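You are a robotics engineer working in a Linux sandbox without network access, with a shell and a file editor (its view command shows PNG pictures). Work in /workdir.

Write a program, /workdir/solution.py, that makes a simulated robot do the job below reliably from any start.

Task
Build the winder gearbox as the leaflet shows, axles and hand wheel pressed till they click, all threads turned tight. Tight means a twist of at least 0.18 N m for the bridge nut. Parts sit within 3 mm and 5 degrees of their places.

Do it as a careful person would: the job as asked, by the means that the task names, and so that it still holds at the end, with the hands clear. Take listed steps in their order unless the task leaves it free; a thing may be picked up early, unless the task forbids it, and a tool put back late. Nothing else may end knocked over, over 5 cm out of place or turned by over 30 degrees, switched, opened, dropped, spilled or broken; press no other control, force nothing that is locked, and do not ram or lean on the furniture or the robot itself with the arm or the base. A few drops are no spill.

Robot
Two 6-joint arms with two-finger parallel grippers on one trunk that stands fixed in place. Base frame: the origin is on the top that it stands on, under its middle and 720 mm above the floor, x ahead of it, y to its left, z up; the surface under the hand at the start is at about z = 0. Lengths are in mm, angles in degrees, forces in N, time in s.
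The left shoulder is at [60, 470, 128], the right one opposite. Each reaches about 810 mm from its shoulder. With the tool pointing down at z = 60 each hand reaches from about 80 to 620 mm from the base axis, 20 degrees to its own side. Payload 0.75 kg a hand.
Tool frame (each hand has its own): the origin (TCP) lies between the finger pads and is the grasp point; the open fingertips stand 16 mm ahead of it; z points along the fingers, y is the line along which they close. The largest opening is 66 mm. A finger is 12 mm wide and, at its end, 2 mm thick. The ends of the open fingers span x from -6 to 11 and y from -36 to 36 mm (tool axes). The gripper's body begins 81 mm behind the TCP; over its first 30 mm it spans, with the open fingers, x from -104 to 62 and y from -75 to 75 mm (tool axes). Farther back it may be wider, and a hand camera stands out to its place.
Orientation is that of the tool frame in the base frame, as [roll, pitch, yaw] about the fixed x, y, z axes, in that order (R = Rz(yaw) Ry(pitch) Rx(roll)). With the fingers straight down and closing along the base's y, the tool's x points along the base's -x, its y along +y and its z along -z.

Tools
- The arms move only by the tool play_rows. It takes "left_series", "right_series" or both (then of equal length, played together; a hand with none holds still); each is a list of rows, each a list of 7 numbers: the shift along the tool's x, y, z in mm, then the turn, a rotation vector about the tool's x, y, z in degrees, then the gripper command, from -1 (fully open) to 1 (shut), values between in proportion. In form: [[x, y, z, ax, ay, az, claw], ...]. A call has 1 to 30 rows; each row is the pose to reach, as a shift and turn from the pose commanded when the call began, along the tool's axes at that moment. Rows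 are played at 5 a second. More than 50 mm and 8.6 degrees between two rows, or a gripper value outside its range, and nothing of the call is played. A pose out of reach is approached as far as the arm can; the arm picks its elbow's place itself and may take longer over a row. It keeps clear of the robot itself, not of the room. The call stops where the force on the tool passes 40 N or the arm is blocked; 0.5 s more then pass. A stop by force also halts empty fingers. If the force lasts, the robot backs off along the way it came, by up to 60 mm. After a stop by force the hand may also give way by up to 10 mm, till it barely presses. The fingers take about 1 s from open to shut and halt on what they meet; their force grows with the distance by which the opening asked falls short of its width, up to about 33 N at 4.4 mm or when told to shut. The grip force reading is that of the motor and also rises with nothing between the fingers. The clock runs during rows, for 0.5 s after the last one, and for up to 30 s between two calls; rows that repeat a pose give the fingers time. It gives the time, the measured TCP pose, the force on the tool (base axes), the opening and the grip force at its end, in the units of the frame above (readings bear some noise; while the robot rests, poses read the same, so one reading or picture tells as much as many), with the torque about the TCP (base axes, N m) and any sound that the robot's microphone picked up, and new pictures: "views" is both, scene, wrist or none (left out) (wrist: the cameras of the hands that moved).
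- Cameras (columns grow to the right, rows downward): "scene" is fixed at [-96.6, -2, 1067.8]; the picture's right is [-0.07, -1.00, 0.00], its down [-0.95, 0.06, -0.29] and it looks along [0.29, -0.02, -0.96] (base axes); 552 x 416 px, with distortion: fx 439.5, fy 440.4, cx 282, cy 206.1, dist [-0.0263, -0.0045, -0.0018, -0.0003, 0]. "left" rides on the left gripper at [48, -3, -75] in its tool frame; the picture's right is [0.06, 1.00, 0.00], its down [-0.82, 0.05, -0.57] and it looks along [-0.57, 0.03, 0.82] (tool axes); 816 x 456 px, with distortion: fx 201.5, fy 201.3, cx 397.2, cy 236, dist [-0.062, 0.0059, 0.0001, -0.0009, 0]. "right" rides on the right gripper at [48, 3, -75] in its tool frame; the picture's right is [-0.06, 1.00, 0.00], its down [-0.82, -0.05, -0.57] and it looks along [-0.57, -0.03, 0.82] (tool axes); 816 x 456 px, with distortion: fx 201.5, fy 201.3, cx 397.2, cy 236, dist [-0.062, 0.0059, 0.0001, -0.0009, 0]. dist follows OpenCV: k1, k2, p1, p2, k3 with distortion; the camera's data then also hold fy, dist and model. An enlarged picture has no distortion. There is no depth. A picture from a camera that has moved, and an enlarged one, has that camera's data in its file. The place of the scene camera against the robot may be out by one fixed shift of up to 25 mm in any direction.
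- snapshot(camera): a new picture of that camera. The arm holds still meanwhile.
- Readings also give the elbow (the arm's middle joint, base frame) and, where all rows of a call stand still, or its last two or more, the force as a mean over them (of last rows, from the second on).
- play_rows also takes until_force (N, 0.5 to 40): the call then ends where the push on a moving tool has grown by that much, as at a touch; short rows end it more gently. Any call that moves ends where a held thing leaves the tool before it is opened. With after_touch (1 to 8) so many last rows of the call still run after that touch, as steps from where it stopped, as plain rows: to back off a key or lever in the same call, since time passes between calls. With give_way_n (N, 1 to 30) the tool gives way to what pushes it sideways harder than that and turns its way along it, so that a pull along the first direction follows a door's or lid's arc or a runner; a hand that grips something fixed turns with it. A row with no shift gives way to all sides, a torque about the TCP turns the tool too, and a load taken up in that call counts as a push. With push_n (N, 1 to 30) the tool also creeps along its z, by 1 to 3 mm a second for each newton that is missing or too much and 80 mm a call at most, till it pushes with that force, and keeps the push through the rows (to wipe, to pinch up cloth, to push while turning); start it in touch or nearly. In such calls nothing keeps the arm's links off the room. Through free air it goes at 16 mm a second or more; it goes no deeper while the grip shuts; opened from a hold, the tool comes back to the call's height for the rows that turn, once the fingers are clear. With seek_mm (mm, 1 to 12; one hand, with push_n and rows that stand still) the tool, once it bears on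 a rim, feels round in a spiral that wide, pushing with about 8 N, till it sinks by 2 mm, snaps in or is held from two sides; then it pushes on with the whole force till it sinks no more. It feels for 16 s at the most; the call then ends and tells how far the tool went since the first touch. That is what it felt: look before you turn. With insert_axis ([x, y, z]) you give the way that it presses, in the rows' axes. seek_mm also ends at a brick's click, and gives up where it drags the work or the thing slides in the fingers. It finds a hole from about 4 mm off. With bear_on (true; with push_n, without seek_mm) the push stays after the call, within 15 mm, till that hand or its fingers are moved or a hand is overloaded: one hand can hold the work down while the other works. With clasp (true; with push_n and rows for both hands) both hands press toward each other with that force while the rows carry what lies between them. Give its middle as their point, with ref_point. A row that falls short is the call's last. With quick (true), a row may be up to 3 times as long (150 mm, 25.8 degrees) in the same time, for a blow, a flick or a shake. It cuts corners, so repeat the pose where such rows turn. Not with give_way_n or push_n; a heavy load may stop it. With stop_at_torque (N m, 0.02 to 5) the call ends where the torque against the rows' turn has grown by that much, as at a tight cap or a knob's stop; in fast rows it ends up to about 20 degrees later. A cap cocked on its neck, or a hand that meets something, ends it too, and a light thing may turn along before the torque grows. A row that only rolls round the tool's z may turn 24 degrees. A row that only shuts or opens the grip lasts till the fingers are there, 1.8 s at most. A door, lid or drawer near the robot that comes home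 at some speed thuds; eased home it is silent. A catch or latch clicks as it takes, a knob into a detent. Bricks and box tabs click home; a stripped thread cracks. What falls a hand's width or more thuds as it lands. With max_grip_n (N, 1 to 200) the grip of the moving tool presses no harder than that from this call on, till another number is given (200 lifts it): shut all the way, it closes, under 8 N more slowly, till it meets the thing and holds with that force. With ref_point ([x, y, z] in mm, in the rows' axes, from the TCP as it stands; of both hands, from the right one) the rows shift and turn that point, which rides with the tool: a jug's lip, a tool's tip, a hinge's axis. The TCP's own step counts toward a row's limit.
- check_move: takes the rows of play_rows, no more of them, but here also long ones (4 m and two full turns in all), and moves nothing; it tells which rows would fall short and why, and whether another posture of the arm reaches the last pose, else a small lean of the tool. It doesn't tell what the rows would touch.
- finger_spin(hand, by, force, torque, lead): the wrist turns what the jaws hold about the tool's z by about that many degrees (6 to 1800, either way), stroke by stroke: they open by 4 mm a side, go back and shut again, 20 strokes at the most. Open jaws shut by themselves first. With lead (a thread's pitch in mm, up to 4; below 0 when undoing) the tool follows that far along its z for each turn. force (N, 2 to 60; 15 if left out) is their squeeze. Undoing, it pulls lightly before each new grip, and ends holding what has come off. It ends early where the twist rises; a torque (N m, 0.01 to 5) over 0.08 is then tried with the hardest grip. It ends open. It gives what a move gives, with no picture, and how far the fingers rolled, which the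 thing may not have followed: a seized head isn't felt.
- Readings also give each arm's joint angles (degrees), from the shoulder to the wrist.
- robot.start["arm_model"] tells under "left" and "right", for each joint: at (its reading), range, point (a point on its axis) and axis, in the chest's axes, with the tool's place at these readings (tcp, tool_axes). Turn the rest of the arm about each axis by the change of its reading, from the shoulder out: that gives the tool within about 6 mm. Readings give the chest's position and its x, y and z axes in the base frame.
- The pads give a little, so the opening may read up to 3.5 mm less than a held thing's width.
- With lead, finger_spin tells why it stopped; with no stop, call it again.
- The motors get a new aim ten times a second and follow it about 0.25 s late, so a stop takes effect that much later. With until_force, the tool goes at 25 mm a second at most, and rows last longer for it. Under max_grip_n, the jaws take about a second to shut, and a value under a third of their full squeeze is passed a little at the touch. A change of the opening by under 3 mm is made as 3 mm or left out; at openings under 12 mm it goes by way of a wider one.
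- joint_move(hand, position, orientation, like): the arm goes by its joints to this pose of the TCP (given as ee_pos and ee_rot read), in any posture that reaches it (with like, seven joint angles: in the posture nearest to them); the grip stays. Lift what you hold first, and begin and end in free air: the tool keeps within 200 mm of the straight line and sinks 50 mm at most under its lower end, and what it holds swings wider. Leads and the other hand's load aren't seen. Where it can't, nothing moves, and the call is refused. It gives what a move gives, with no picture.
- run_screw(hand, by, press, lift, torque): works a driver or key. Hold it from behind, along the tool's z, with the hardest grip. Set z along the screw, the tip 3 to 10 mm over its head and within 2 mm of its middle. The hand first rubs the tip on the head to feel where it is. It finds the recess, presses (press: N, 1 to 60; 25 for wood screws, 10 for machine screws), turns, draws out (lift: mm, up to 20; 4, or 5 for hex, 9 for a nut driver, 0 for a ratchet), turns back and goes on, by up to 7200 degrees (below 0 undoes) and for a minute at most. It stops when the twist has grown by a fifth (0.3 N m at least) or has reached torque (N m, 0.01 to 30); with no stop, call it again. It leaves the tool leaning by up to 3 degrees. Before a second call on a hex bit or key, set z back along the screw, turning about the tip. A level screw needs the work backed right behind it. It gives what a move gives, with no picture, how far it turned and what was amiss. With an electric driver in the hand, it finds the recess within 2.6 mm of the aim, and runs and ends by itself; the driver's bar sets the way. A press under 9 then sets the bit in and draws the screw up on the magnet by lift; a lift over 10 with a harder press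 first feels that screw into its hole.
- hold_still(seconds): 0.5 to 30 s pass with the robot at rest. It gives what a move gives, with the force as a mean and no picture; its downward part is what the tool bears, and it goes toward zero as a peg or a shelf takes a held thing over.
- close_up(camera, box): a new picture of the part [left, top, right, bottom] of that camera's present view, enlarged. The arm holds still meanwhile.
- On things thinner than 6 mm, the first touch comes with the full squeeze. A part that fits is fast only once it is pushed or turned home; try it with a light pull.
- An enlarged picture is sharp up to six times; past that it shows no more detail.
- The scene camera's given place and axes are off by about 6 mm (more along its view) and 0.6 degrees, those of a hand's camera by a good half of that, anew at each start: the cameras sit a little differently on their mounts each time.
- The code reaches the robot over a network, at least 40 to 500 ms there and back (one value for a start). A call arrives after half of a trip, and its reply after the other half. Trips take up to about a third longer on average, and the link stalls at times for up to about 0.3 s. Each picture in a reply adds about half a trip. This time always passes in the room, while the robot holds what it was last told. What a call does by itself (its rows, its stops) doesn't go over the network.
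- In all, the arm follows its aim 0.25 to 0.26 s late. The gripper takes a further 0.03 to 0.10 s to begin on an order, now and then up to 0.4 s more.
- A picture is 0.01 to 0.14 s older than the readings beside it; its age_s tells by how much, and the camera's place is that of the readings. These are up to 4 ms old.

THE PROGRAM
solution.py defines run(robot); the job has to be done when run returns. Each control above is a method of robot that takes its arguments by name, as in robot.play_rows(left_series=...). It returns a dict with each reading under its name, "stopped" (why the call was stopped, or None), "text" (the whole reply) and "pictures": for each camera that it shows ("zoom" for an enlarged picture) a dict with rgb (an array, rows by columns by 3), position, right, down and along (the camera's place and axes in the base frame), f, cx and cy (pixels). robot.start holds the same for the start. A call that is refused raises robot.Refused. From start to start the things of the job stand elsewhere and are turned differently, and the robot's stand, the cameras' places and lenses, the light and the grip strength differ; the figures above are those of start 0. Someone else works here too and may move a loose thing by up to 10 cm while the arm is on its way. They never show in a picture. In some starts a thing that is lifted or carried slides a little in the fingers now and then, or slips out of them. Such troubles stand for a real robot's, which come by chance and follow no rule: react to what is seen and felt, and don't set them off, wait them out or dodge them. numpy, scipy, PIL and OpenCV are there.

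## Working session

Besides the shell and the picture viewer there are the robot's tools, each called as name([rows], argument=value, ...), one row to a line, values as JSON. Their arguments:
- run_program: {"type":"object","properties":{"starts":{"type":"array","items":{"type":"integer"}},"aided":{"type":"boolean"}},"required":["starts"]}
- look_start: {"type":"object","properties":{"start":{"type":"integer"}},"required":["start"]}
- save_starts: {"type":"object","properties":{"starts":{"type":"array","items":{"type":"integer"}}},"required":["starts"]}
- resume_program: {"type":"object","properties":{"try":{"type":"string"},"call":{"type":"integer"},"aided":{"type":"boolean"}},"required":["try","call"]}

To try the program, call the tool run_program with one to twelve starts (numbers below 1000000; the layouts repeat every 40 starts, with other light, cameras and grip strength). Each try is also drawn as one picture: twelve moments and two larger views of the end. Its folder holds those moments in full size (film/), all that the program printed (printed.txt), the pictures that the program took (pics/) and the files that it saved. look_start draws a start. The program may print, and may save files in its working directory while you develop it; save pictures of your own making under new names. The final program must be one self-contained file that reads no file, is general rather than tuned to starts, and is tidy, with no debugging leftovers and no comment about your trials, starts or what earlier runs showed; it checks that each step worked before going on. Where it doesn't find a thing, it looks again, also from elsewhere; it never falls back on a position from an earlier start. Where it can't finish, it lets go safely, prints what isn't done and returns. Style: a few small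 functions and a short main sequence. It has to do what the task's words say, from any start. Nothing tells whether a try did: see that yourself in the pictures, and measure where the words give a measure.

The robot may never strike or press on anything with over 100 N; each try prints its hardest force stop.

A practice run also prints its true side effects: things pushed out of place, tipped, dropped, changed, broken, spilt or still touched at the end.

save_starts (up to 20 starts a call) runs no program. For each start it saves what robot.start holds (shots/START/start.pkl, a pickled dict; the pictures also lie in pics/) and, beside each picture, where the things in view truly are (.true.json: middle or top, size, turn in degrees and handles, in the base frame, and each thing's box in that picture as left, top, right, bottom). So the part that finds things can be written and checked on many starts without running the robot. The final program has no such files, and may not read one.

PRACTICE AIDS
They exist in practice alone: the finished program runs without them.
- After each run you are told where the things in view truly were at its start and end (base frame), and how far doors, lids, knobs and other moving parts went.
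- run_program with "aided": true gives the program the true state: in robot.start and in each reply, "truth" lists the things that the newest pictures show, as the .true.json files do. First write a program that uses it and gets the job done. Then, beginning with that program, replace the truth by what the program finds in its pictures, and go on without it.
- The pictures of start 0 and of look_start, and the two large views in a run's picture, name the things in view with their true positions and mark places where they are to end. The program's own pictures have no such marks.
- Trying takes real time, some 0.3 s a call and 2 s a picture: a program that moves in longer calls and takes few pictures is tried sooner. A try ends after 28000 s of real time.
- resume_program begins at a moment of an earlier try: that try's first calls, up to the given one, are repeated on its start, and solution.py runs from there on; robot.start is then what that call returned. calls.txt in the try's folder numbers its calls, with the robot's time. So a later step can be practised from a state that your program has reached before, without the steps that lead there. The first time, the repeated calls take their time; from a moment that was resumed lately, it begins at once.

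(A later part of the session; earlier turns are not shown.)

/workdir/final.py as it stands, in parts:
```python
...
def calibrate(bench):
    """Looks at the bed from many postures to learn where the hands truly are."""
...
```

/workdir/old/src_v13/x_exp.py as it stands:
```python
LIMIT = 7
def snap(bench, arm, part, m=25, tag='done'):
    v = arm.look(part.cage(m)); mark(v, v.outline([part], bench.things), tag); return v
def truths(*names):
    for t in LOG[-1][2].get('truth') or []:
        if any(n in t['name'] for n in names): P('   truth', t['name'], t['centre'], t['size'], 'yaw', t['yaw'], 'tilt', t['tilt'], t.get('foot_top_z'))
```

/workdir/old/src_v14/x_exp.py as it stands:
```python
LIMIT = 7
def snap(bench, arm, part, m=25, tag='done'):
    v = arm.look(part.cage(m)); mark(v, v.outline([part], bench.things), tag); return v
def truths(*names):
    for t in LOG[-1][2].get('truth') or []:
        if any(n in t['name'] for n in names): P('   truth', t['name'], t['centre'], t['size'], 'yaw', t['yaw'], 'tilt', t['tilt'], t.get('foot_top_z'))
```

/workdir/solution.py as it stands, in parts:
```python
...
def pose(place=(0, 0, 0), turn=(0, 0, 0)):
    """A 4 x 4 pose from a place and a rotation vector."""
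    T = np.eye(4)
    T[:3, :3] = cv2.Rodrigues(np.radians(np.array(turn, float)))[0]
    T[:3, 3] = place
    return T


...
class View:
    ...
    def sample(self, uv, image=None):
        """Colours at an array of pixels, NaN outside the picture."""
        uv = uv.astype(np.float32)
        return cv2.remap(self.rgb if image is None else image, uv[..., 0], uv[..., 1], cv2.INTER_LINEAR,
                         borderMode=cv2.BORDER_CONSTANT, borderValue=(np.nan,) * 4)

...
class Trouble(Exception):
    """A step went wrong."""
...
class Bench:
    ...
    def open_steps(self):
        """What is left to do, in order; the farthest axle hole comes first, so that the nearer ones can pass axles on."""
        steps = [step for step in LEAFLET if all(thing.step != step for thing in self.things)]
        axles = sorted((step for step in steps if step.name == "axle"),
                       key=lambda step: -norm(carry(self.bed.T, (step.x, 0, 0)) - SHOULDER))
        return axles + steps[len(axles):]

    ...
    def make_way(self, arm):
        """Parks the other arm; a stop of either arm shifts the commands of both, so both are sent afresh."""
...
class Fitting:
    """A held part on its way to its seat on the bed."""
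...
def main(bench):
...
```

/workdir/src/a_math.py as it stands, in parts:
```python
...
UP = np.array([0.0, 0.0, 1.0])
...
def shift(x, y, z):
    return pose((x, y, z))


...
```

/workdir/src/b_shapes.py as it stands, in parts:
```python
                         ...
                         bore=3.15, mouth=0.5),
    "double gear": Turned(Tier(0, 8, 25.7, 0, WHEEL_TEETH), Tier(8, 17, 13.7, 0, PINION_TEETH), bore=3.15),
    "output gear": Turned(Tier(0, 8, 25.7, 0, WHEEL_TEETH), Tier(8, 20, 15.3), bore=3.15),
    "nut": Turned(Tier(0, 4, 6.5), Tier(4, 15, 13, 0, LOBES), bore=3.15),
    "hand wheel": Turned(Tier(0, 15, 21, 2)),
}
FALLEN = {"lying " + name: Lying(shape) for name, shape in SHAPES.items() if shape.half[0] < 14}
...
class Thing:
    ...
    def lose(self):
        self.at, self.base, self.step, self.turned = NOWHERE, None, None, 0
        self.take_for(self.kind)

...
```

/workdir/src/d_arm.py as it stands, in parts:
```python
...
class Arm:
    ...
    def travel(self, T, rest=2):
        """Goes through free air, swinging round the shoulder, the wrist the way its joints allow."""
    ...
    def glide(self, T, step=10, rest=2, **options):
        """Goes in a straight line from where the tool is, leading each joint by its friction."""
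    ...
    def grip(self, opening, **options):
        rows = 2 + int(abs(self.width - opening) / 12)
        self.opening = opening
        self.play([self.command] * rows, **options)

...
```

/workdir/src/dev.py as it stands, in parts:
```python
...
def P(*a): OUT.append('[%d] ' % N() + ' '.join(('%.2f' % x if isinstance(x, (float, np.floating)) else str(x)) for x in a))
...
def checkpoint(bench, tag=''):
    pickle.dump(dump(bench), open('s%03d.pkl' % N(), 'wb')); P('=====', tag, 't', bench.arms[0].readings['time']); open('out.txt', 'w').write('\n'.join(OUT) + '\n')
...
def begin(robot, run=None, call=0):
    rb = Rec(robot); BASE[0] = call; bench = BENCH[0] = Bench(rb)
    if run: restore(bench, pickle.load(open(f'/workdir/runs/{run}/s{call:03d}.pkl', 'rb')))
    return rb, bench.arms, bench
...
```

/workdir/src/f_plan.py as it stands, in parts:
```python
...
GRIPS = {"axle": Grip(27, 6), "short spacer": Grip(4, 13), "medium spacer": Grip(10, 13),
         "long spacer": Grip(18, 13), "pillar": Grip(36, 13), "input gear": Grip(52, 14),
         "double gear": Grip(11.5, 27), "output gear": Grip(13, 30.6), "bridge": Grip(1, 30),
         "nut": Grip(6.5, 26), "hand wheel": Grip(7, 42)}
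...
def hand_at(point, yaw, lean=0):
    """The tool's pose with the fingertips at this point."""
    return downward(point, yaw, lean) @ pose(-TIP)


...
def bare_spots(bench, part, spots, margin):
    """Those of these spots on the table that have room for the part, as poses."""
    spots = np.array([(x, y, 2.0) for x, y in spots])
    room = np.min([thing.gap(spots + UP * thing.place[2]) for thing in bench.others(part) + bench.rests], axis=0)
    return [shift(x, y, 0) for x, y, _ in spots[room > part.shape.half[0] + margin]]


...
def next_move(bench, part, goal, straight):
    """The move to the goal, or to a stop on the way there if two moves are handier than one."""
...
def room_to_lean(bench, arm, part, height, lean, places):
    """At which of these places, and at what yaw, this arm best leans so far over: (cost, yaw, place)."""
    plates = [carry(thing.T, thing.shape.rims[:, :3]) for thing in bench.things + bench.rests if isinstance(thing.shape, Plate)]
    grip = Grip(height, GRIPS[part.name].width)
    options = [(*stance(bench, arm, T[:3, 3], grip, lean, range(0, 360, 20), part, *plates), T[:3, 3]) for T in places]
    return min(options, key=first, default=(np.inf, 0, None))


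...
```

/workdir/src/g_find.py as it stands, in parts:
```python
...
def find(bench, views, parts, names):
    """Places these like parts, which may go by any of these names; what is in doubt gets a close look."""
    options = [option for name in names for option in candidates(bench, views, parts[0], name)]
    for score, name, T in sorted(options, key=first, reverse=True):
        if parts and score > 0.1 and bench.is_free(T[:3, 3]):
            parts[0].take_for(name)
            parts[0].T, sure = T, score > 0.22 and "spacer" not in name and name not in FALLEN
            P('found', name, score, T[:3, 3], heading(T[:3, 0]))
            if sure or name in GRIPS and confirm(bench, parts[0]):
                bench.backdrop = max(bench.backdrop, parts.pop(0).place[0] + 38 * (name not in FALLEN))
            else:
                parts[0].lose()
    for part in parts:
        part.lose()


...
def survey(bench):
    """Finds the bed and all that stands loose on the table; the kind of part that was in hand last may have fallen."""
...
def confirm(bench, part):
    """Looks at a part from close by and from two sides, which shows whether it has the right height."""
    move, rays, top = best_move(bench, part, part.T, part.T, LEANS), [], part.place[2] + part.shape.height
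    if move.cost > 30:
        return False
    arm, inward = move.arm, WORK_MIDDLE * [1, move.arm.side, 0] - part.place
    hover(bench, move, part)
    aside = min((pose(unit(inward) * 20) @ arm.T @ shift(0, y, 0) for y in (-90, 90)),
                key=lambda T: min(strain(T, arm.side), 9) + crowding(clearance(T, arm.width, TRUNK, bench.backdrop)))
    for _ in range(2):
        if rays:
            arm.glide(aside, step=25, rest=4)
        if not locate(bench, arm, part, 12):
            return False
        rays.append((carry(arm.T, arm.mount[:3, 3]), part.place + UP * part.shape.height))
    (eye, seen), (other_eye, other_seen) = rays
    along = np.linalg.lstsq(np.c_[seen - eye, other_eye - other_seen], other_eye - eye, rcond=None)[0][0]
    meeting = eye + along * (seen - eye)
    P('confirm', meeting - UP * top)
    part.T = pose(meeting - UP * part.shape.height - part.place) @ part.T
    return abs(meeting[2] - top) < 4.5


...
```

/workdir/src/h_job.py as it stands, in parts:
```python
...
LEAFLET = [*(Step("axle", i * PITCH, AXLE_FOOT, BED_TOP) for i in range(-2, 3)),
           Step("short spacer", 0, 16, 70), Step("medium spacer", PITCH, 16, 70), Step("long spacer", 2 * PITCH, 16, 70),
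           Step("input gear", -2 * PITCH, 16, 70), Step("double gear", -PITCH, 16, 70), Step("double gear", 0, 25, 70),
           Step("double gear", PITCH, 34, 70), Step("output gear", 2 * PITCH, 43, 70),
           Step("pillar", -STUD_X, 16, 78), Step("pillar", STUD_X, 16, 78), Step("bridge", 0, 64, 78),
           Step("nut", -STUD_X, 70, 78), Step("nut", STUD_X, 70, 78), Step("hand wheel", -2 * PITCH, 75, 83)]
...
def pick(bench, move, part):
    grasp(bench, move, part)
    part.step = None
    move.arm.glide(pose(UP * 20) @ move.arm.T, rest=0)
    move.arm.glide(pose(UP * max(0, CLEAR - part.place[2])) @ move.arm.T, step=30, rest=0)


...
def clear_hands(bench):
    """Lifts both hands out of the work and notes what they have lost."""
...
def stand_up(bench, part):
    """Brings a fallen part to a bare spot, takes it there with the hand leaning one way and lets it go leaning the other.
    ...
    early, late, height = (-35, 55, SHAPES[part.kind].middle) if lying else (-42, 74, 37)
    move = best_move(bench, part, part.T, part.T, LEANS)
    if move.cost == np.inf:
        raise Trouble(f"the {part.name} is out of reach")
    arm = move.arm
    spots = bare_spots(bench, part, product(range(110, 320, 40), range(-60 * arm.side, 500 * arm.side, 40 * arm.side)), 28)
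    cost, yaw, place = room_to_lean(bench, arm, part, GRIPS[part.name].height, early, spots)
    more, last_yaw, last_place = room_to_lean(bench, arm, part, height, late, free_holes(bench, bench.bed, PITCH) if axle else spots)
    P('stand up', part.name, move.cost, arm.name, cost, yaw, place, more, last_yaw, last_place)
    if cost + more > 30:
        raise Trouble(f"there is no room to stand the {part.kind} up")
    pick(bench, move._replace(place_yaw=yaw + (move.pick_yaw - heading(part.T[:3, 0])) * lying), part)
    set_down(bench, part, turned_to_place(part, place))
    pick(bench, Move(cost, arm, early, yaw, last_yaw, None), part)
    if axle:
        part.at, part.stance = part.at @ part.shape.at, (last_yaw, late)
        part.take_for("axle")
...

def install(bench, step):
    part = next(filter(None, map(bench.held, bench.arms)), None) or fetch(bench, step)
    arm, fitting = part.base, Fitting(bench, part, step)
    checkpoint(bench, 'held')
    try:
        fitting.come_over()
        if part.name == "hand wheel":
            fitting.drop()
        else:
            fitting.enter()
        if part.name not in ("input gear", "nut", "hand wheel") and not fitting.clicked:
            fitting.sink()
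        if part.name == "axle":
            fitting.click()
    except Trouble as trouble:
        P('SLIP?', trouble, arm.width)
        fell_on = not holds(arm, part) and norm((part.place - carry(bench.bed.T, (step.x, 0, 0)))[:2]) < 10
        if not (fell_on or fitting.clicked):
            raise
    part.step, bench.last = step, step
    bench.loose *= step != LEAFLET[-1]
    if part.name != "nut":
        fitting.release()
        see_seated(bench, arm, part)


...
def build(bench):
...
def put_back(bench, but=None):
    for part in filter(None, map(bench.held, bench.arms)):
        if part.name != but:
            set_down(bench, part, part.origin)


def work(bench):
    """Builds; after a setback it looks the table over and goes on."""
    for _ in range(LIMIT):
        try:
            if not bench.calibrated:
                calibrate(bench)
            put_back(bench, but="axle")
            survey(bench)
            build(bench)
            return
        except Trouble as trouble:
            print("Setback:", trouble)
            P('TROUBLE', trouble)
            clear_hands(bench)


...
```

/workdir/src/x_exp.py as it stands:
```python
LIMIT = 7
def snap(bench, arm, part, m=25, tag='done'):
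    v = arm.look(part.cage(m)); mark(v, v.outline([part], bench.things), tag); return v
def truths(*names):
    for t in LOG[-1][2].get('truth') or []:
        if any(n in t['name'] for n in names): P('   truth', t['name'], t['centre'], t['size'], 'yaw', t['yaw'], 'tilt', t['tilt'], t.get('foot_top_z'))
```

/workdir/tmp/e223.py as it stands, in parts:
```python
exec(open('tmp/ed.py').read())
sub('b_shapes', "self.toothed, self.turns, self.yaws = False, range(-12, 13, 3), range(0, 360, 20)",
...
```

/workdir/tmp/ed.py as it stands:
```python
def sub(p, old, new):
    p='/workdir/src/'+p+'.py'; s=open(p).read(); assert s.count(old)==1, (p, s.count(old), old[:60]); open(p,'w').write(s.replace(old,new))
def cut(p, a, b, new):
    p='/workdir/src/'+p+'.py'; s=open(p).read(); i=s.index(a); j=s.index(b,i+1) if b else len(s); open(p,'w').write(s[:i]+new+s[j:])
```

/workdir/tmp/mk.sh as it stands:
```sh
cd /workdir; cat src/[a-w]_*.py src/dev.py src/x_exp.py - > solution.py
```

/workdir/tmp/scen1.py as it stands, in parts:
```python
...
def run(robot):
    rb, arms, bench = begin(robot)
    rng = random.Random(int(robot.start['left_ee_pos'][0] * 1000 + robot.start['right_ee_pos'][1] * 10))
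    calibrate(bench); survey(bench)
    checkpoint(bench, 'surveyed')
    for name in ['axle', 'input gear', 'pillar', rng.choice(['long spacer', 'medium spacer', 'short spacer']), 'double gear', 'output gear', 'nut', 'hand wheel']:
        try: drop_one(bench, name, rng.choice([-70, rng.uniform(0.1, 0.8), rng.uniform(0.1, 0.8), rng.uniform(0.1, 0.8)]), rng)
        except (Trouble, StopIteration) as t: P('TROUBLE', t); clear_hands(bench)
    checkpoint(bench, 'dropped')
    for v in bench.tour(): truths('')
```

```bash
cd /workdir && cat > tmp/e224.py <<'EOF'
exec(open('tmp/ed.py').read())
sub('g_find', "                bench.backdrop = max(bench.backdrop, parts.pop(0).place[0] + 38 * (name not in FALLEN))\n",
 "                bench.backdrop = max(bench.backdrop, parts[0].place[0] + 38 * (parts.pop(0).kind != bench.handled))\n")
sub('g_find', "    return abs(meeting[2] - top) < 4.5\n", "    return -4.5 < meeting[2] - top < (28 if part.kind == bench.handled else 4.5)\n")
sub('h_job', '''def install(bench, step):
''', '''def install(bench, step):
    bench.handled = step.name
''')
sub('h_job', '''            survey(bench)
            build(bench)
            return
''', '''            survey(bench)
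            fallen = [part for part in bench.things if part.name in FALLEN]
            if not fallen:
                return build(bench)
            stand_up(bench, fallen[0])
''')
EOF
python3 tmp/e224.py
cat > tmp/scen2.py <<'EOF'
def topple(bench, name, rng):
    step = next(s for s in LEAFLET if s.name == name)
    goal = bench.bed.T @ shift(step.x, 0, step.z)
    part = next(t for t in bench.things if t.name == name and t.place[2] > -100 and not t.step)
    if name in ('double gear', 'output gear', 'hand wheel'):
        FALLEN['x'] = 0
        stand_up(bench, part); return
    move = next_move(bench, part, goal, True)
    arm = move.arm
    pick(bench, move, part)
    spots = bare_spots(bench, part, product(range(140, 320, 30), range(0, 420 * arm.side, 30 * arm.side)), 45)
    rng.shuffle(spots)
    for T in spots:
        cost, yaw, place = room_to_lean(bench, arm, part, 70, 50 + move.lean, [T])
        if cost < 10: break
    arm.travel(hand_at(place + UP * 110, yaw, 50 + move.lean)); arm.glide(hand_at(place + UP * 70, yaw, 50 + move.lean))
    arm.grip(GRIPS[name].width + 12)
    P('DROPPED', name, part.place)
    part.lose(); clear_hands(bench)
def recover(bench, name):
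    bench.handled = name
    for i in range(4):
        try:
            checkpoint(bench, 'survey')
            put_back(bench, but='axle'); survey(bench)
            fallen = [part for part in bench.things if part.name in FALLEN]
            if not fallen and all(t.place[2] > -100 for t in bench.things if t.kind == name):
                P('RECOVERED', name, i); return
            if fallen:
                checkpoint(bench, 'stand up')
                stand_up(bench, fallen[0]); truths(name.split()[-1])
                if name == 'axle': P('RECOVERED', name, i); return
        except Trouble as t: P('TROUBLE', t); clear_hands(bench)
    P('FAILED', name)
@guarded
def run(robot):
    rb, arms, bench = begin(robot)
    rng = random.Random(int(robot.start['left_ee_pos'][0] * 1000 + robot.start['right_ee_pos'][1] * 10))
    calibrate(bench); survey(bench)
    for name in NAMES(rng):
        try: topple(bench, name, rng)
        except (Trouble, StopIteration) as t: P('TROUBLE topple', t); clear_hands(bench); put_back(bench); continue
        recover(bench, name)
EOF
sed -i "/FALLEN\['x'\] = 0/d" tmp/scen2.py
(echo "import random"; cat tmp/scen2.py; echo "NAMES = lambda rng: rng.sample(['axle', 'input gear', 'pillar', 'medium spacer', 'double gear'], 3)") | sh tmp/mk.sh; python3 tmp/lint.py | grep -v "unused local"
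```

```text
undefined top above
unused: ['main', 'os', 'run', 'say', 'snap', 'time', 'upturned']
unused attrs: []
unknown attrs: ['Random', '__dict__', '_getframe', '_replace', 'as_euler', 'as_rotvec', 'bevel', 'co_name', 'cost', 'entry', 'f_code', 'foot', 'format_exc', 'goal', 'lean', 'lstsq', 'normal', 'pick_yaw', 'pincher', 'place_yaw', 'points', 'setter', 'shuffle', 'solve', 'teeth', 'top', 'uv', 'write', 'x', 'z']
```

run_program(starts=[1,2,3], aided=true)

```text
start 1: the program ran to its end; ended at 1322 s after 482 calls; force stops 0; side effects: none; picture: runs/094_start1/film.png
truly, at the start (base frame, mm): gearbox bed middle [309.0, -28.0, 39.0], turned -91.0 degrees; short spacer middle [239.0, 295.0, 4.0], turned 74.0 degrees; medium spacer middle [159.0, 180.0, 9.0], turned -149.0 degrees; long spacer middle [214.0, 97.0, 13.0], turned 132.0 degrees; input gear middle [205.0, -313.0, 34.0], turned 73.0 degrees; double gear middle [277.0, -288.0, 9.0], turned -77.0 degrees; double gear middle [282.0, -402.0, 9.0], turned 165.0 degrees; double gear middle [137.0, -142.0, 9.0], turned -129.0 degrees; output gear middle [377.0, -245.0, 10.0], turned -63.0 degrees; pillar middle [230.0, -23.0, 24.0], turned -66.0 degrees; pillar middle [400.0, 410.0, 24.0], turned -168.0 degrees; gearbox bridge middle [400.0, -10.0, 15.0], turned -90.0 degrees; gear axle middle [350.0, 314.0, 38.0], turned -72.0 degrees; gear axle middle [362.0, 278.0, 38.0], turned -72.0 degrees; gear axle middle [373.0, 242.0, 38.0], turned -72.0 degrees; gear axle middle [385.0, 206.0, 38.0], turned -72.0 degrees
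truly, at the end (base frame, mm):

start 2: the program ran to its end; ended at 1120 s after 425 calls; force stops 0; side effects: none; picture: runs/094_start2/film.png
truly, at the start (base frame, mm): gearbox bed middle [293.0, 2.0, 39.0], turned -88.0 degrees; short spacer middle [143.0, 88.0, 4.0], turned 172.0 degrees; medium spacer middle [337.0, 250.0, 9.0], turned -164.0 degrees; long spacer middle [358.0, 48.0, 13.0], turned -165.0 degrees; input gear middle [404.0, -299.0, 34.0], turned 55.0 degrees; double gear middle [305.0, -294.0, 9.0], turned 60.0 degrees; double gear middle [208.0, -198.0, 9.0], turned 175.0 degrees; double gear middle [208.0, -375.0, 9.0], turned 162.0 degrees; output gear middle [288.0, -212.0, 10.0], turned 176.0 degrees; pillar middle [322.0, 344.0, 24.0], turned 166.0 degrees; pillar middle [278.0, 315.0, 24.0], turned 29.0 degrees; gearbox bridge middle [400.0, -10.0, 15.0], turned -90.0 degrees; gear axle middle [402.0, 348.0, 38.0], turned -88.0 degrees; gear axle middle [403.0, 310.0, 38.0], turned -88.0 degrees; gear axle middle [404.0, 272.0, 38.0], turned -88.0 degrees; gear axle middle [405.0, 234.0, 38.0], turned -88.0 degrees
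truly, at the end (base frame, mm):

start 3: the program ran to its end; ended at 1230 s after 491 calls; force stops 0; side effects: none; picture: runs/094_start3/film.png
truly, at the start (base frame, mm): gearbox bed middle [180.0, -137.0, 39.0], turned 144.0 degrees; short spacer middle [314.0, 312.0, 4.0], turned -148.0 degrees; medium spacer middle [193.0, 166.0, 9.0], turned -38.0 degrees; long spacer middle [233.0, 15.0, 13.0], turned -120.0 degrees; input gear middle [354.0, -472.0, 34.0], turned -33.0 degrees; double gear middle [368.0, -315.0, 9.0], turned 83.0 degrees; double gear middle [200.0, -486.0, 9.0], turned -140.0 degrees; double gear middle [149.0, -316.0, 9.0], turned -169.0 degrees; output gear middle [371.0, -402.0, 10.0], turned -91.0 degrees; pillar middle [318.0, 351.0, 24.0], turned 94.0 degrees; pillar middle [189.0, 99.0, 24.0], turned 99.0 degrees; gearbox bridge middle [374.0, -105.0, 15.0], turned -100.0 degrees; gear axle middle [374.0, 219.0, 38.0], turned -84.0 degrees; gear axle middle [378.0, 181.0, 38.0], turned -84.0 degrees; gear axle middle [382.0, 143.0, 38.0], turned -84.0 degrees; gear axle middle [385.0, 105.0, 38.0], turned -84.0 degrees
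truly, at the end (base frame, mm):
```

```bash
cd /workdir; cat > tmp/rec.sh <<'EOF'
for f in /workdir/runs/$1*/out.txt; do echo "== $f"; grep -E "found (lying|upturned)|DROPPED|TROUBLE|RECOVERED|FAILED|stand up |let go|gripped|truth|STOP|REFUSED|Error|rack hole|heard" $f | cut -c1-190; done
EOF
sh tmp/rec.sh 094
```

```text
== /workdir/runs/094_start1/out.txt
[92] gripped 12.40 [ 0.55 -0.03 34.83]
[98] DROPPED pillar [136.29 214.82  44.88]
[138] found lying pillar 0.40 [144.77 258.87   0.  ] 81.00
[142] ===== stand up t 388.70
[142] stand up lying pillar 0.22 left 0.00 100 [110. 180.   0.] 1.11 20 [150. -60.   0.]
[149] gripped 12.00 [ 0.23 -0.7   3.61]
[166] gripped 12.20 [ 0.51 -0.14  3.04]
[172] let go [150.01 -59.79  22.49] [150.   -60.    23.56] [0.2, 0.3, 4.5] [-61.14  48.22  68.93 -52.6   85.01 117.34]
[178]    truth pillar [145.0, -52.0, 24.0] [13.0, 13.0, 48.0] yaw 22.00 tilt 180 [0.0, 48.0]
[178]    truth pillar [400.0, 410.0, 24.0] [13.0, 13.0, 48.0] yaw -168.00 tilt 0 [0.0, 48.0]
[215] RECOVERED pillar 1
[222] gripped 12.40 [0.06 0.15 8.28]
[228] DROPPED medium spacer [148.43 272.05  63.74]
[264] found lying medium spacer 0.40 [134.94 255.48   0.  ] 166.00
[268] ===== stand up t 718.50
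[268] stand up lying medium spacer 0.51 left 0.00 100 [110. 180.   0.] 1.34 40 [110. -20.   0.]
[275] gripped 11.80 [ 0.04 -0.99  2.18]
[292] gripped 11.80 [-0.51  2.08  2.85]
[298] let go [109.6  -19.96   8.23] [110.   -20.     9.56] [-0.2, -2.7, 4.2] [-63.72  32.02 104.65 -70.06  60.35 127.38]
[341] RECOVERED medium spacer 1
[350] gripped 12.80 [ 0.86 -0.38 51.52]
[356] DROPPED input gear [ 176.51 -315.48   36.27]
[398] found lying input gear 0.23 [ 113.47 -277.54    0.  ] -17.00
[404] ===== stand up t 1114.00
[404] stand up lying input gear 1.31 right 0.00 240 [ 150. -300.    0.] 1.09 320 [150.  60.   0.]
[412] gripped 12.80 [ 0.11 -0.81  6.56]
[431] gripped 12.20 [ 1.06 -0.38  7.03]
[437] let go [151.78  59.94  32.67] [150.    60.    33.91] [0.6, 2.6, 3.5] [  63.61   37.33   87.64   65.18   60.16 -113.59]
[482] RECOVERED input gear 1
== /workdir/runs/094_start2/out.txt
[82] gripped 12.30 [ 3.6  -1.9  11.62]
[88] DROPPED medium spacer [163.22 326.76  58.44]
[128] RECOVERED medium spacer 0
[137] gripped 12.60 [-0.67 -0.29 51.44]
[142] DROPPED input gear [  99.59 -258.19   36.49]
[184] found lying input gear 0.28 [ 165.56 -364.53    0.  ] -144.00
[190] ===== stand up t 524.00
[190] stand up lying input gear 11.06 right 0.00 260 [ 110. -180.    0.] 1.19 340 [190.  20.   0.]
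[197] gripped 12.00 [0.24 0.66 6.58]
[214] gripped 12.00 [1.26 0.06 6.02]
[220] let go [190.24  20.03  33.63] [190.   20.   33.7] [3.4, 3.3, 5.5] [  57.63   45.52   71.7    47.83   84.98 -121.73]
[265] RECOVERED input gear 1
[265] stand up double gear 0.01 right 0.00 260 [ 110. -180.    0.] 1.78 180 [ 190. -100.    0.]
[274] gripped 26.10 [ 0.67 -0.41 11.82]
[291] gripped 26.10 [ 0.33 -0.55 11.64]
[298] let go [ 190.51 -103.09   35.17] [ 190.   -100.     33.27] [1.4, -2.0, 2.8] [103.87  32.5  114.57 -75.67  82.04 144.9 ]
[343] found upturned double gear 0.28 [ 161. -102.    0.] 0.00
[349] ===== stand up t 930.30
[349] stand up upturned double gear 0.00 right 0.00 260 [ 110. -180.    0.] 1.78 180 [ 190. -100.    0.]
[356] gripped 50.10 [-0.61 -1.11  8.58]
[373] gripped 50.10 [ 1.2   0.97 10.01]
[380] let go [ 190.26 -101.45   35.46] [ 190.   -100.     33.27] [-0.5, 2.5, 3.5] [103.85  32.36 114.49 -75.79  81.74 144.75]
[425] RECOVERED double gear 1
== /workdir/runs/094_start3/out.txt
[96] gripped 12.90 [-1.17  0.92 51.15]
[101] DROPPED input gear [288.84 -34.85  36.85]
[142] found lying input gear 0.32 [240.02 -75.55   0.  ] 43.00
[148] ===== stand up t 384.30
[148] stand up lying input gear 0.09 right 0.07 140 [ 270. -420.    0.] 1.11 340 [110.  60.   0.]
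[155] gripped 12.20 [ 0.37 -1.13  7.13]
[173] gripped 12.20 [1.61 0.14 5.55]
[180] let go [109.95  59.13  34.43] [110.    60.    33.36] [-1.4, -4.8, 6.3] [  65.2    44.5    73.79   57.86   77.36 -118.41]
[186]    truth gearbox bed [180.0, -137.0, 39.0] [260.0, 76.0, 78.0] yaw 144.00 tilt 0 [0.0, 78.0]
[186]    truth input gear [120.0, 57.0, 34.0] [27.0, 27.0, 67.0] yaw 25.00 tilt 0 [0.0, 67.0]
[186]    truth double gear [368.0, -315.0, 9.0] [51.0, 51.0, 17.0] yaw 83.00 tilt 0 [0.0, 17.0]
[186]    truth double gear [200.0, -486.0, 9.0] [51.0, 51.0, 17.0] yaw -140.00 tilt 0 [0.0, 17.0]
[186]    truth double gear [149.0, -316.0, 9.0] [51.0, 51.0, 17.0] yaw -169.00 tilt 0 [0.0, 17.0]
[186]    truth output gear [371.0, -402.0, 10.0] [51.0, 51.0, 20.0] yaw -91.00 tilt 0 [0.0, 20.0]
[186]    truth gearbox bridge [374.0, -105.0, 15.0] [256.0, 30.0, 6.0] yaw -100.00 tilt 0 [12.0, 18.0]
[186]    truth gear axle [374.0, 219.0, 38.0] [6.0, 6.0, 64.0] yaw -84.00 tilt 0 [6.0, 70.0]
[186]    truth gear axle [378.0, 181.0, 38.0] [6.0, 6.0, 64.0] yaw -84.00 tilt 0 [6.0, 70.0]
[186]    truth gear axle [382.0, 143.0, 38.0] [6.0, 6.0, 64.0] yaw -84.00 tilt 0 [6.0, 70.0]
[186]    truth gear axle [385.0, 105.0, 38.0] [6.0, 6.0, 64.0] yaw -84.00 tilt 0 [6.0, 70.0]
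[225] RECOVERED input gear 1
[234] gripped 12.90 [ 0.2  -0.52 35.1 ]
[239] DROPPED pillar [ 310.23 -108.54   44.97]
[281] found lying pillar 0.38 [275.08 -78.04   0.  ] 141.00
[287] ===== stand up t 734.80
[287] stand up lying pillar 1.06 right 0.04 140 [ 270. -460.    0.] 0.96 180 [310.  60.   0.]
[294] gripped 12.20 [-1.62  0.03  2.21]
[312] gripped 12.20 [1.89 1.23 3.59]
[319] let go [311.66  60.44  24.67] [310.    60.    22.17] [-2.2, -13.2, 3.8] [ 81.86  48.81  67.14 -59.56  68.43 105.57]
[364] RECOVERED pillar 1
[371] gripped 12.40 [0.32 0.93 8.31]
[377] DROPPED medium spacer [193.24 146.71  64.09]
[413] found lying medium spacer 0.47 [173.65 137.69   0.  ] 67.00
[417] ===== stand up t 1062.80
[417] stand up lying medium spacer 0.27 left 0.00 120 [150. 300.   0.] 1.31 200 [310. -20.   0.]
[424] gripped 11.50 [ 0.24 -0.25  3.97]
[441] gripped 11.70 [ 0.33 -0.86  3.63]
[447] let go [311.13 -19.92   8.93] [310.   -20.     8.75] [-1.6, 10.3, 5.6] [ -81.07   55.65   57.47   55.61   86.94 -120.62]
[491] RECOVERED medium spacer 1
```

```bash
cd /workdir && cp -r src old/src_v15 && cat > tmp/scen3.py <<'EOF'
import random
LIMIT = 12
SLIPS = {}
_come_over = Fitting.come_over
def come_over(self):
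    name, arm = self.part.name, self.arm
    if name in SLIPS and self.part.name == self.bench.open_steps()[0].name:
        skip, u = SLIPS[name]
        SLIPS[name] = skip - 1, u
        if skip == 0:
            self.bench.make_way(arm)
            series = arm.series
            def opening(aims):
                rows = series(aims); key = list(rows)[0]; n = len(rows[key]); k = max(1, int(u * n))
                for r in rows[key][k - 1:]: r[6] = 1 - (GRIPS[name].width + 8) / 33
                return rows
            arm.series = opening
            try: _come_over(self)
            finally: arm.__dict__.pop('series')
            arm.opening = GRIPS[name].width + 8
            self.part.T = pose((0, 200, 100)) @ self.part.T
            P('DROPPED', name, u)
            raise Trouble('dropped on purpose')
    _come_over(self)
Fitting.come_over = come_over
@guarded
def run(robot):
    rb, arms, bench = begin(robot)
    rng = random.Random(int(robot.start['left_ee_pos'][0] * 1000 + robot.start['right_ee_pos'][1] * 10))
    SLIPS['axle'] = rng.randrange(5), rng.uniform(0.2, 0.7)
    for name in rng.sample(['nut', 'hand wheel', 'short spacer', 'output gear', 'long spacer', 'pillar', 'input gear'], 2): SLIPS[name] = 0, rng.uniform(0.1, 0.7)
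    P('SLIPS', SLIPS)
    main(bench)
EOF
cat tmp/scen3.py | sh tmp/mk.sh; python3 -c "import ast;ast.parse(open('solution.py').read())"
```

```text
(no output)
```

run_program(starts=[16,17,18,19,20,21], aided=true)

```text
start 16: the program did not end by itself; ended at 1377 s after 706 calls; force stops 0; side effects: none; picture: runs/095_start16/film.png
truly, at the start (base frame, mm): gearbox bed middle [295.0, -10.0, 39.0], turned -90.0 degrees; short spacer middle [203.0, 319.0, 4.0], turned -83.0 degrees; medium spacer middle [325.0, 312.0, 9.0], turned 122.0 degrees; long spacer middle [239.0, 382.0, 13.0], turned 60.0 degrees; input gear middle [191.0, -136.0, 34.0], turned -111.0 degrees; double gear middle [358.0, -208.0, 9.0], turned -124.0 degrees; double gear middle [183.0, -248.0, 9.0], turned -114.0 degrees; double gear middle [187.0, -380.0, 9.0], turned 108.0 degrees; output gear middle [289.0, -504.0, 10.0], turned 131.0 degrees; pillar middle [304.0, 181.0, 24.0], turned 37.0 degrees; pillar middle [180.0, 138.0, 24.0], turned -66.0 degrees; gearbox bridge middle [400.0, -10.0, 15.0], turned -90.0 degrees; gear axle middle [405.0, 341.0, 38.0], turned -90.0 degrees; gear axle middle [405.0, 303.0, 38.0], turned -90.0 degrees; gear axle middle [405.0, 265.0, 38.0], turned -90.0 degrees; gear axle middle [405.0, 227.0, 38.0], turned -90.0 degrees
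truly, at the end (base frame, mm): gearbox bed middle [295.0, -10.0, 39.0], turned -90.0 degrees; short spacer middle [295.0, -10.0, 20.0], turned -129.0 degrees; medium spacer middle [295.0, -47.0, 25.0], turned 61.0 degrees; long spacer middle [295.0, -83.0, 30.0], turned 16.0 degrees; input gear middle [295.0, 63.0, 50.0], turned -93.0 degrees; double gear middle [295.0, -10.0, 33.0], turned -113.0 degrees; double gear middle [295.0, 26.0, 25.0], turned -103.0 degrees; double gear middle [295.0, -46.0, 42.0], turned 132.0 degrees; output gear middle [295.0, -83.0, 53.0], turned -110.0 degrees; pillar middle [351.0, 158.0, 7.0], turned -138.0 degrees; pillar middle [180.0, 138.0, 24.0], turned -66.0 degrees; gearbox bridge middle [400.0, -10.0, 15.0], turned -90.0 degrees; gear axle middle [295.0, -83.0, 38.0], turned -105.0 degrees; gear axle middle [295.0, -46.0, 38.0], turned -105.0 degrees; gear axle middle [295.0, 63.0, 38.0], turned 14.0 degrees; gear axle middle [295.0, 27.0, 38.0], turned 91.0 degrees
Setback: dropped on purpose
Setback: the output gear is not where it was
Setback: dropped on purpose

start 17: the program ran to its end; ended at 2229 s after 1091 calls; force stops 0; side effects: none; picture: runs/095_start17/film.png
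truly, at the start (base frame, mm): gearbox bed middle [260.0, -41.0, 39.0], turned 71.0 degrees; short spacer middle [226.0, 141.0, 4.0], turned 162.0 degrees; medium spacer middle [268.0, 235.0, 9.0], turned 66.0 degrees; long spacer middle [286.0, 292.0, 13.0], turned -167.0 degrees; input gear middle [192.0, -259.0, 34.0], turned 54.0 degrees; double gear middle [390.0, -206.0, 9.0], turned 174.0 degrees; double gear middle [231.0, -472.0, 9.0], turned -153.0 degrees; double gear middle [270.0, -239.0, 9.0], turned 22.0 degrees; output gear middle [352.0, -342.0, 10.0], turned 30.0 degrees; pillar middle [294.0, 336.0, 24.0], turned -53.0 degrees; pillar middle [335.0, 154.0, 24.0], turned -65.0 degrees; gearbox bridge middle [393.0, 2.0, 15.0], turned -84.0 degrees; gear axle middle [362.0, 358.0, 38.0], turned -79.0 degrees; gear axle middle [369.0, 320.0, 38.0], turned -79.0 degrees; gear axle middle [376.0, 283.0, 38.0], turned -79.0 degrees; gear axle middle [383.0, 246.0, 38.0], turned -79.0 degrees
truly, at the end (base frame, mm): gearbox bed middle [260.0, -41.0, 39.0], turned 71.0 degrees; short spacer middle [260.0, -41.0, 20.0], turned 118.0 degrees; medium spacer middle [272.0, -6.0, 25.0], turned 6.0 degrees; long spacer middle [284.0, 28.0, 29.0], turned 44.0 degrees; input gear middle [237.0, -110.0, 50.0], turned 57.0 degrees; double gear middle [272.0, -6.0, 42.0], turned 46.0 degrees; double gear middle [260.0, -41.0, 33.0], turned -180.0 degrees; double gear middle [249.0, -75.0, 25.0], turned 33.0 degrees; output gear middle [284.0, 28.0, 53.0], turned 53.0 degrees; pillar middle [224.0, -150.0, 40.0], turned -118.0 degrees; pillar middle [297.0, 68.0, 40.0], turned 178.0 degrees; gearbox bridge middle [260.0, -41.0, 67.0], turned 71.0 degrees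; gear axle middle [237.0, -110.0, 38.0], turned 16.0 degrees; gear axle middle [249.0, -75.0, 38.0], turned -124.0 degrees; gear axle middle [260.0, -41.0, 38.0], turned -94.0 degrees; gear axle middle [284.0, 28.0, 38.0], turned -34.0 degrees
Setback: dropped on purpose
Setback: the lying axle is not where it was
Setback: the fingers missed the lying axle
Setback: the fingers missed the lying axle
Setback: dropped on purpose
Setback: the pillar is not where it was
Setback: the nut is not where it was
Setback: the nut is not where it was
Setback: the nut is not where it was
Not done: fitting the nut, fitting the nut, fitting the hand wheel

start 18: the program ran to its end; ended at 1720 s after 713 calls; force stops 0; side effects: none; picture: runs/095_start18/film.png
truly, at the start (base frame, mm): gearbox bed middle [303.0, 27.0, 39.0], turned -92.0 degrees; short spacer middle [335.0, 301.0, 4.0], turned -49.0 degrees; medium spacer middle [198.0, -78.0, 9.0], turned -108.0 degrees; long spacer middle [191.0, 337.0, 13.0], turned -134.0 degrees; input gear middle [295.0, -369.0, 34.0], turned -104.0 degrees; double gear middle [157.0, -155.0, 9.0], turned 90.0 degrees; double gear middle [201.0, -417.0, 9.0], turned 75.0 degrees; double gear middle [316.0, -196.0, 9.0], turned 100.0 degrees; output gear middle [367.0, -313.0, 10.0], turned -100.0 degrees; pillar middle [299.0, 263.0, 24.0], turned -34.0 degrees; pillar middle [225.0, 139.0, 24.0], turned 78.0 degrees; gearbox bridge middle [395.0, -11.0, 15.0], turned -87.0 degrees; gear axle middle [407.0, 343.0, 38.0], turned -90.0 degrees; gear axle middle [407.0, 305.0, 38.0], turned -90.0 degrees; gear axle middle [407.0, 267.0, 38.0], turned -90.0 degrees; gear axle middle [406.0, 229.0, 38.0],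 turned -90.0 degrees
truly, at the end (base frame, mm): gearbox bed middle [302.0, 26.0, 39.0], turned -92.0 degrees; short spacer middle [335.0, 301.0, 4.0], turned -49.0 degrees; medium spacer middle [198.0, -78.0, 9.0], turned -108.0 degrees; long spacer middle [191.0, 337.0, 13.0], turned -134.0 degrees; input gear middle [295.0, -369.0, 34.0], turned -104.0 degrees; double gear middle [157.0, -155.0, 9.0], turned 90.0 degrees; double gear middle [201.0, -417.0, 9.0], turned 75.0 degrees; double gear middle [316.0, -196.0, 9.0], turned 100.0 degrees; output gear middle [367.0, -313.0, 10.0], turned -100.0 degrees; pillar middle [299.0, 263.0, 24.0], turned -34.0 degrees; pillar middle [225.0, 139.0, 24.0], turned 78.0 degrees; gearbox bridge middle [395.0, -11.0, 15.0], turned -87.0 degrees; gear axle middle [300.0, -47.0, 38.0], turned -106.0 degrees; gear axle middle [406.0, 303.0, 38.0], turned -90.0 degrees; gear axle middle [406.0, 265.0, 38.0], turned -90.0 degrees; gear axle middle [406.0, 227.0, 38.0], turned -90.0 degrees
Setback: dropped on purpose
Setback: the fingers missed the lying axle
Setback: the axle is not where it was
Setback: the axle is not where it was
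Setback: the axle is not to be seen
Setback: the axle is not where it was
Setback: the axle is not where it was
Setback: the axle is not where it was
Setback: the axle is not to be seen
Setback: the axle is not to be seen
Setback: the axle is not where it was
Not done: fitting the axle, fitting the axle, fitting the axle, fitting the short spacer, fitting the medium spacer, fitting the long spacer, fitting the input gear, fitting the double gear, fitting the double gear, fitting the double gear, fitting the output gear, fitting the pillar, fitting the pillar, fitting the bridge, fitting the nut, fitting the nut, fitting the hand wheel

start 19: the program ran to its end; ended at 2323 s after 922 calls; force stops 0; side effects: none; picture: runs/095_start19/film.png
truly, at the start (base frame, mm): gearbox bed middle [249.0, -22.0, 39.0], turned -87.0 degrees; short spacer middle [176.0, 154.0, 4.0], turned 56.0 degrees; medium spacer middle [65.0, 133.0, 9.0], turned -74.0 degrees; long spacer middle [109.0, 109.0, 13.0], turned -63.0 degrees; input gear middle [243.0, -362.0, 34.0], turned 67.0 degrees; double gear middle [154.0, -317.0, 9.0], turned -77.0 degrees; double gear middle [95.0, -175.0, 9.0], turned -29.0 degrees; double gear middle [282.0, -500.0, 9.0], turned 170.0 degrees; output gear middle [373.0, -285.0, 10.0], turned -6.0 degrees; pillar middle [326.0, 426.0, 24.0], turned 3.0 degrees; pillar middle [224.0, 247.0, 24.0], turned 37.0 degrees; gearbox bridge middle [352.0, -89.0, 15.0], turned -93.0 degrees; gear axle middle [373.0, 386.0, 38.0], turned -91.0 degrees; gear axle middle [372.0, 348.0, 38.0], turned -91.0 degrees; gear axle middle [372.0, 310.0, 38.0], turned -91.0 degrees; gear axle middle [371.0, 272.0, 38.0], turned -91.0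 degrees
truly, at the end (base frame, mm): gearbox bed middle [249.0, -23.0, 39.0], turned -87.0 degrees; short spacer middle [249.0, -23.0, 20.0], turned 43.0 degrees; medium spacer middle [251.0, -59.0, 25.0], turned -89.0 degrees; long spacer middle [253.0, -95.0, 29.0], turned -53.0 degrees; input gear middle [245.0, 50.0, 50.0], turned 111.0 degrees; double gear middle [246.0, 14.0, 25.0], turned -50.0 degrees; double gear middle [249.0, -23.0, 33.0], turned -29.0 degrees; double gear middle [251.0, -59.0, 42.0], turned -115.0 degrees; output gear middle [101.0, -180.0, 10.0], turned -4.0 degrees; pillar middle [326.0, 426.0, 24.0], turned 3.0 degrees; pillar middle [224.0, 247.0, 24.0], turned 37.0 degrees; gearbox bridge middle [352.0, -90.0, 15.0], turned -93.0 degrees; gear axle middle [253.0, -95.0, 38.0], turned -93.0 degrees; gear axle middle [244.0, 50.0, 38.0], turned -107.0 degrees; gear axle middle [247.0, 14.0, 38.0], turned -104.0 degrees; gear axle middle [249.0, -23.0, 38.0], turned 165.0 degrees
Setback: dropped on purpose
Setback: dropped on purpose
Setback: dropped on purpose
Setback: the output gear is not to be seen
Setback: the output gear is not where it was
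Setback: the output gear is not where it was
Setback: the output gear is not to be seen
Setback: the output gear is not to be seen
Setback: the output gear is not where it was
Setback: the output gear is not where it was
Setback: the upturned output gear is not where it was
Not done: fitting the output gear, fitting the pillar, fitting the pillar, fitting the bridge, fitting the nut, fitting the nut, fitting the hand wheel

start 20: the program ran to its end; ended at 1867 s after 739 calls; force stops 1, the hardest at 45 N; side effects: none; picture: runs/095_start20/film.png
truly, at the start (base frame, mm): gearbox bed middle [295.0, -110.0, 39.0], turned -90.0 degrees; short spacer middle [237.0, 205.0, 4.0], turned 138.0 degrees; medium spacer middle [150.0, 148.0, 9.0], turned -134.0 degrees; long spacer middle [116.0, 276.0, 13.0], turned 118.0 degrees; input gear middle [372.0, -594.0, 34.0], turned -46.0 degrees; double gear middle [321.0, -324.0, 9.0], turned 41.0 degrees; double gear middle [114.0, -331.0, 9.0], turned -146.0 degrees; double gear middle [223.0, -326.0, 9.0], turned 6.0 degrees; output gear middle [106.0, -225.0, 10.0], turned -30.0 degrees; pillar middle [334.0, 159.0, 24.0], turned 166.0 degrees; pillar middle [415.0, 333.0, 24.0], turned 56.0 degrees; gearbox bridge middle [390.0, -76.0, 15.0], turned -94.0 degrees; gear axle middle [405.0, 241.0, 38.0], turned -90.0 degrees; gear axle middle [405.0, 203.0, 38.0], turned -90.0 degrees; gear axle middle [405.0, 165.0, 38.0], turned -90.0 degrees; gear axle middle [405.0, 127.0, 38.0], turned -90.0 degrees
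truly, at the end (base frame, mm): gearbox bed middle [295.0, -110.0, 39.0], turned -90.0 degrees; short spacer middle [237.0, 205.0, 4.0], turned 138.0 degrees; medium spacer middle [150.0, 148.0, 9.0], turned -134.0 degrees; long spacer middle [116.0, 276.0, 13.0], turned 118.0 degrees; input gear middle [372.0, -594.0, 34.0], turned -46.0 degrees; double gear middle [321.0, -324.0, 9.0], turned 41.0 degrees; double gear middle [114.0, -331.0, 9.0], turned -146.0 degrees; double gear middle [223.0, -326.0, 9.0], turned 6.0 degrees; output gear middle [106.0, -225.0, 10.0], turned -30.0 degrees; pillar middle [334.0, 159.0, 24.0], turned 166.0 degrees; pillar middle [415.0, 333.0, 24.0], turned 56.0 degrees; gearbox bridge middle [390.0, -76.0, 15.0], turned -94.0 degrees; gear axle middle [295.0, -183.0, 38.0], turned -102.0 degrees; gear axle middle [400.0, 80.0, 27.0], turned -168.0 degrees; gear axle middle [405.0, 166.0, 38.0], turned -90.0 degrees; gear axle middle [405.0, 128.0, 38.0], turned -90.0 degrees
Setback: dropped on purpose
Setback: stopped in row 5 (left hand): the force on the tool passed its limit at 45 N (the readings are from after the stop); the commanded pose is now the measured one
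Setback: the fingers missed the lying axle
Setback: the fingers missed the lying axle
Setback: the fingers missed the lying axle
Setback: the fingers missed the lying axle
Setback: the fingers missed the lying axle
Setback: the fingers missed the lying axle
Setback: the fingers missed the lying axle
Setback: the fingers missed the lying axle
Setback: the fingers missed the lying axle
Setback: the fingers missed the lying axle
Not done: fitting the axle, fitting the axle, fitting the axle, fitting the axle, fitting the short spacer, fitting the medium spacer, fitting the long spacer, fitting the input gear, fitting the double gear, fitting the double gear, fitting the double gear, fitting the output gear, fitting the pillar, fitting the pillar, fitting the bridge, fitting the nut, fitting the nut, fitting the hand wheel

start 21: the program ran to its end; ended at 2787 s after 1175 calls; force stops 0; side effects: none; picture: runs/095_start21/film.png
truly, at the start (base frame, mm): gearbox bed middle [167.0, -171.0, 39.0], turned -148.0 degrees; short spacer middle [396.0, 47.0, 4.0], turned 163.0 degrees; medium spacer middle [243.0, -27.0, 9.0], turned 172.0 degrees; long spacer middle [312.0, 97.0, 13.0], turned -64.0 degrees; input gear middle [246.0, -400.0, 34.0], turned 83.0 degrees; double gear middle [353.0, -281.0, 9.0], turned -88.0 degrees; double gear middle [223.0, -485.0, 9.0], turned -8.0 degrees; double gear middle [349.0, -352.0, 9.0], turned -100.0 degrees; output gear middle [167.0, -324.0, 10.0], turned -140.0 degrees; pillar middle [217.0, 229.0, 24.0], turned -2.0 degrees; pillar middle [183.0, 63.0, 24.0], turned -133.0 degrees; gearbox bridge middle [400.0, -110.0, 15.0], turned -90.0 degrees; gear axle middle [404.0, 250.0, 38.0],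 turned -98.0 degrees; gear axle middle [399.0, 212.0, 38.0], turned -98.0 degrees; gear axle middle [394.0, 174.0, 38.0], turned -98.0 degrees; gear axle middle [389.0, 137.0, 38.0], turned -98.0 degrees
truly, at the end (base frame, mm): gearbox bed middle [166.0, -174.0, 39.0], turned -148.0 degrees; short spacer middle [166.0, -174.0, 20.0], turned 172.0 degrees; medium spacer middle [136.0, -193.0, 25.0], turned 144.0 degrees; long spacer middle [105.0, -212.0, 29.0], turned -106.0 degrees; input gear middle [228.0, -135.0, 50.0], turned 131.0 degrees; double gear middle [197.0, -155.0, 25.0], turned -107.0 degrees; double gear middle [136.0, -193.0, 42.0], turned 140.0 degrees; double gear middle [167.0, -174.0, 33.0], turned -93.0 degrees; output gear middle [105.0, -212.0, 53.0], turned -142.0 degrees; pillar middle [69.0, -235.0, 40.0], turned -63.0 degrees; pillar middle [264.0, -113.0, 40.0], turned -149.0 degrees; gearbox bridge middle [166.0, -173.0, 67.0], turned -148.0 degrees; gear axle middle [197.0, -154.0, 38.0], turned -133.0 degrees; gear axle middle [166.0, -174.0, 38.0], turned -177.0 degrees; gear axle middle [136.0, -193.0, 38.0], turned 47.0 degrees; gear axle middle [105.0, -212.0, 38.0], turned -157.0 degrees
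Setback: dropped on purpose
Setback: the lying axle is not where it was
Setback: dropped on purpose
Setback: dropped on purpose
The gearbox is built.
```

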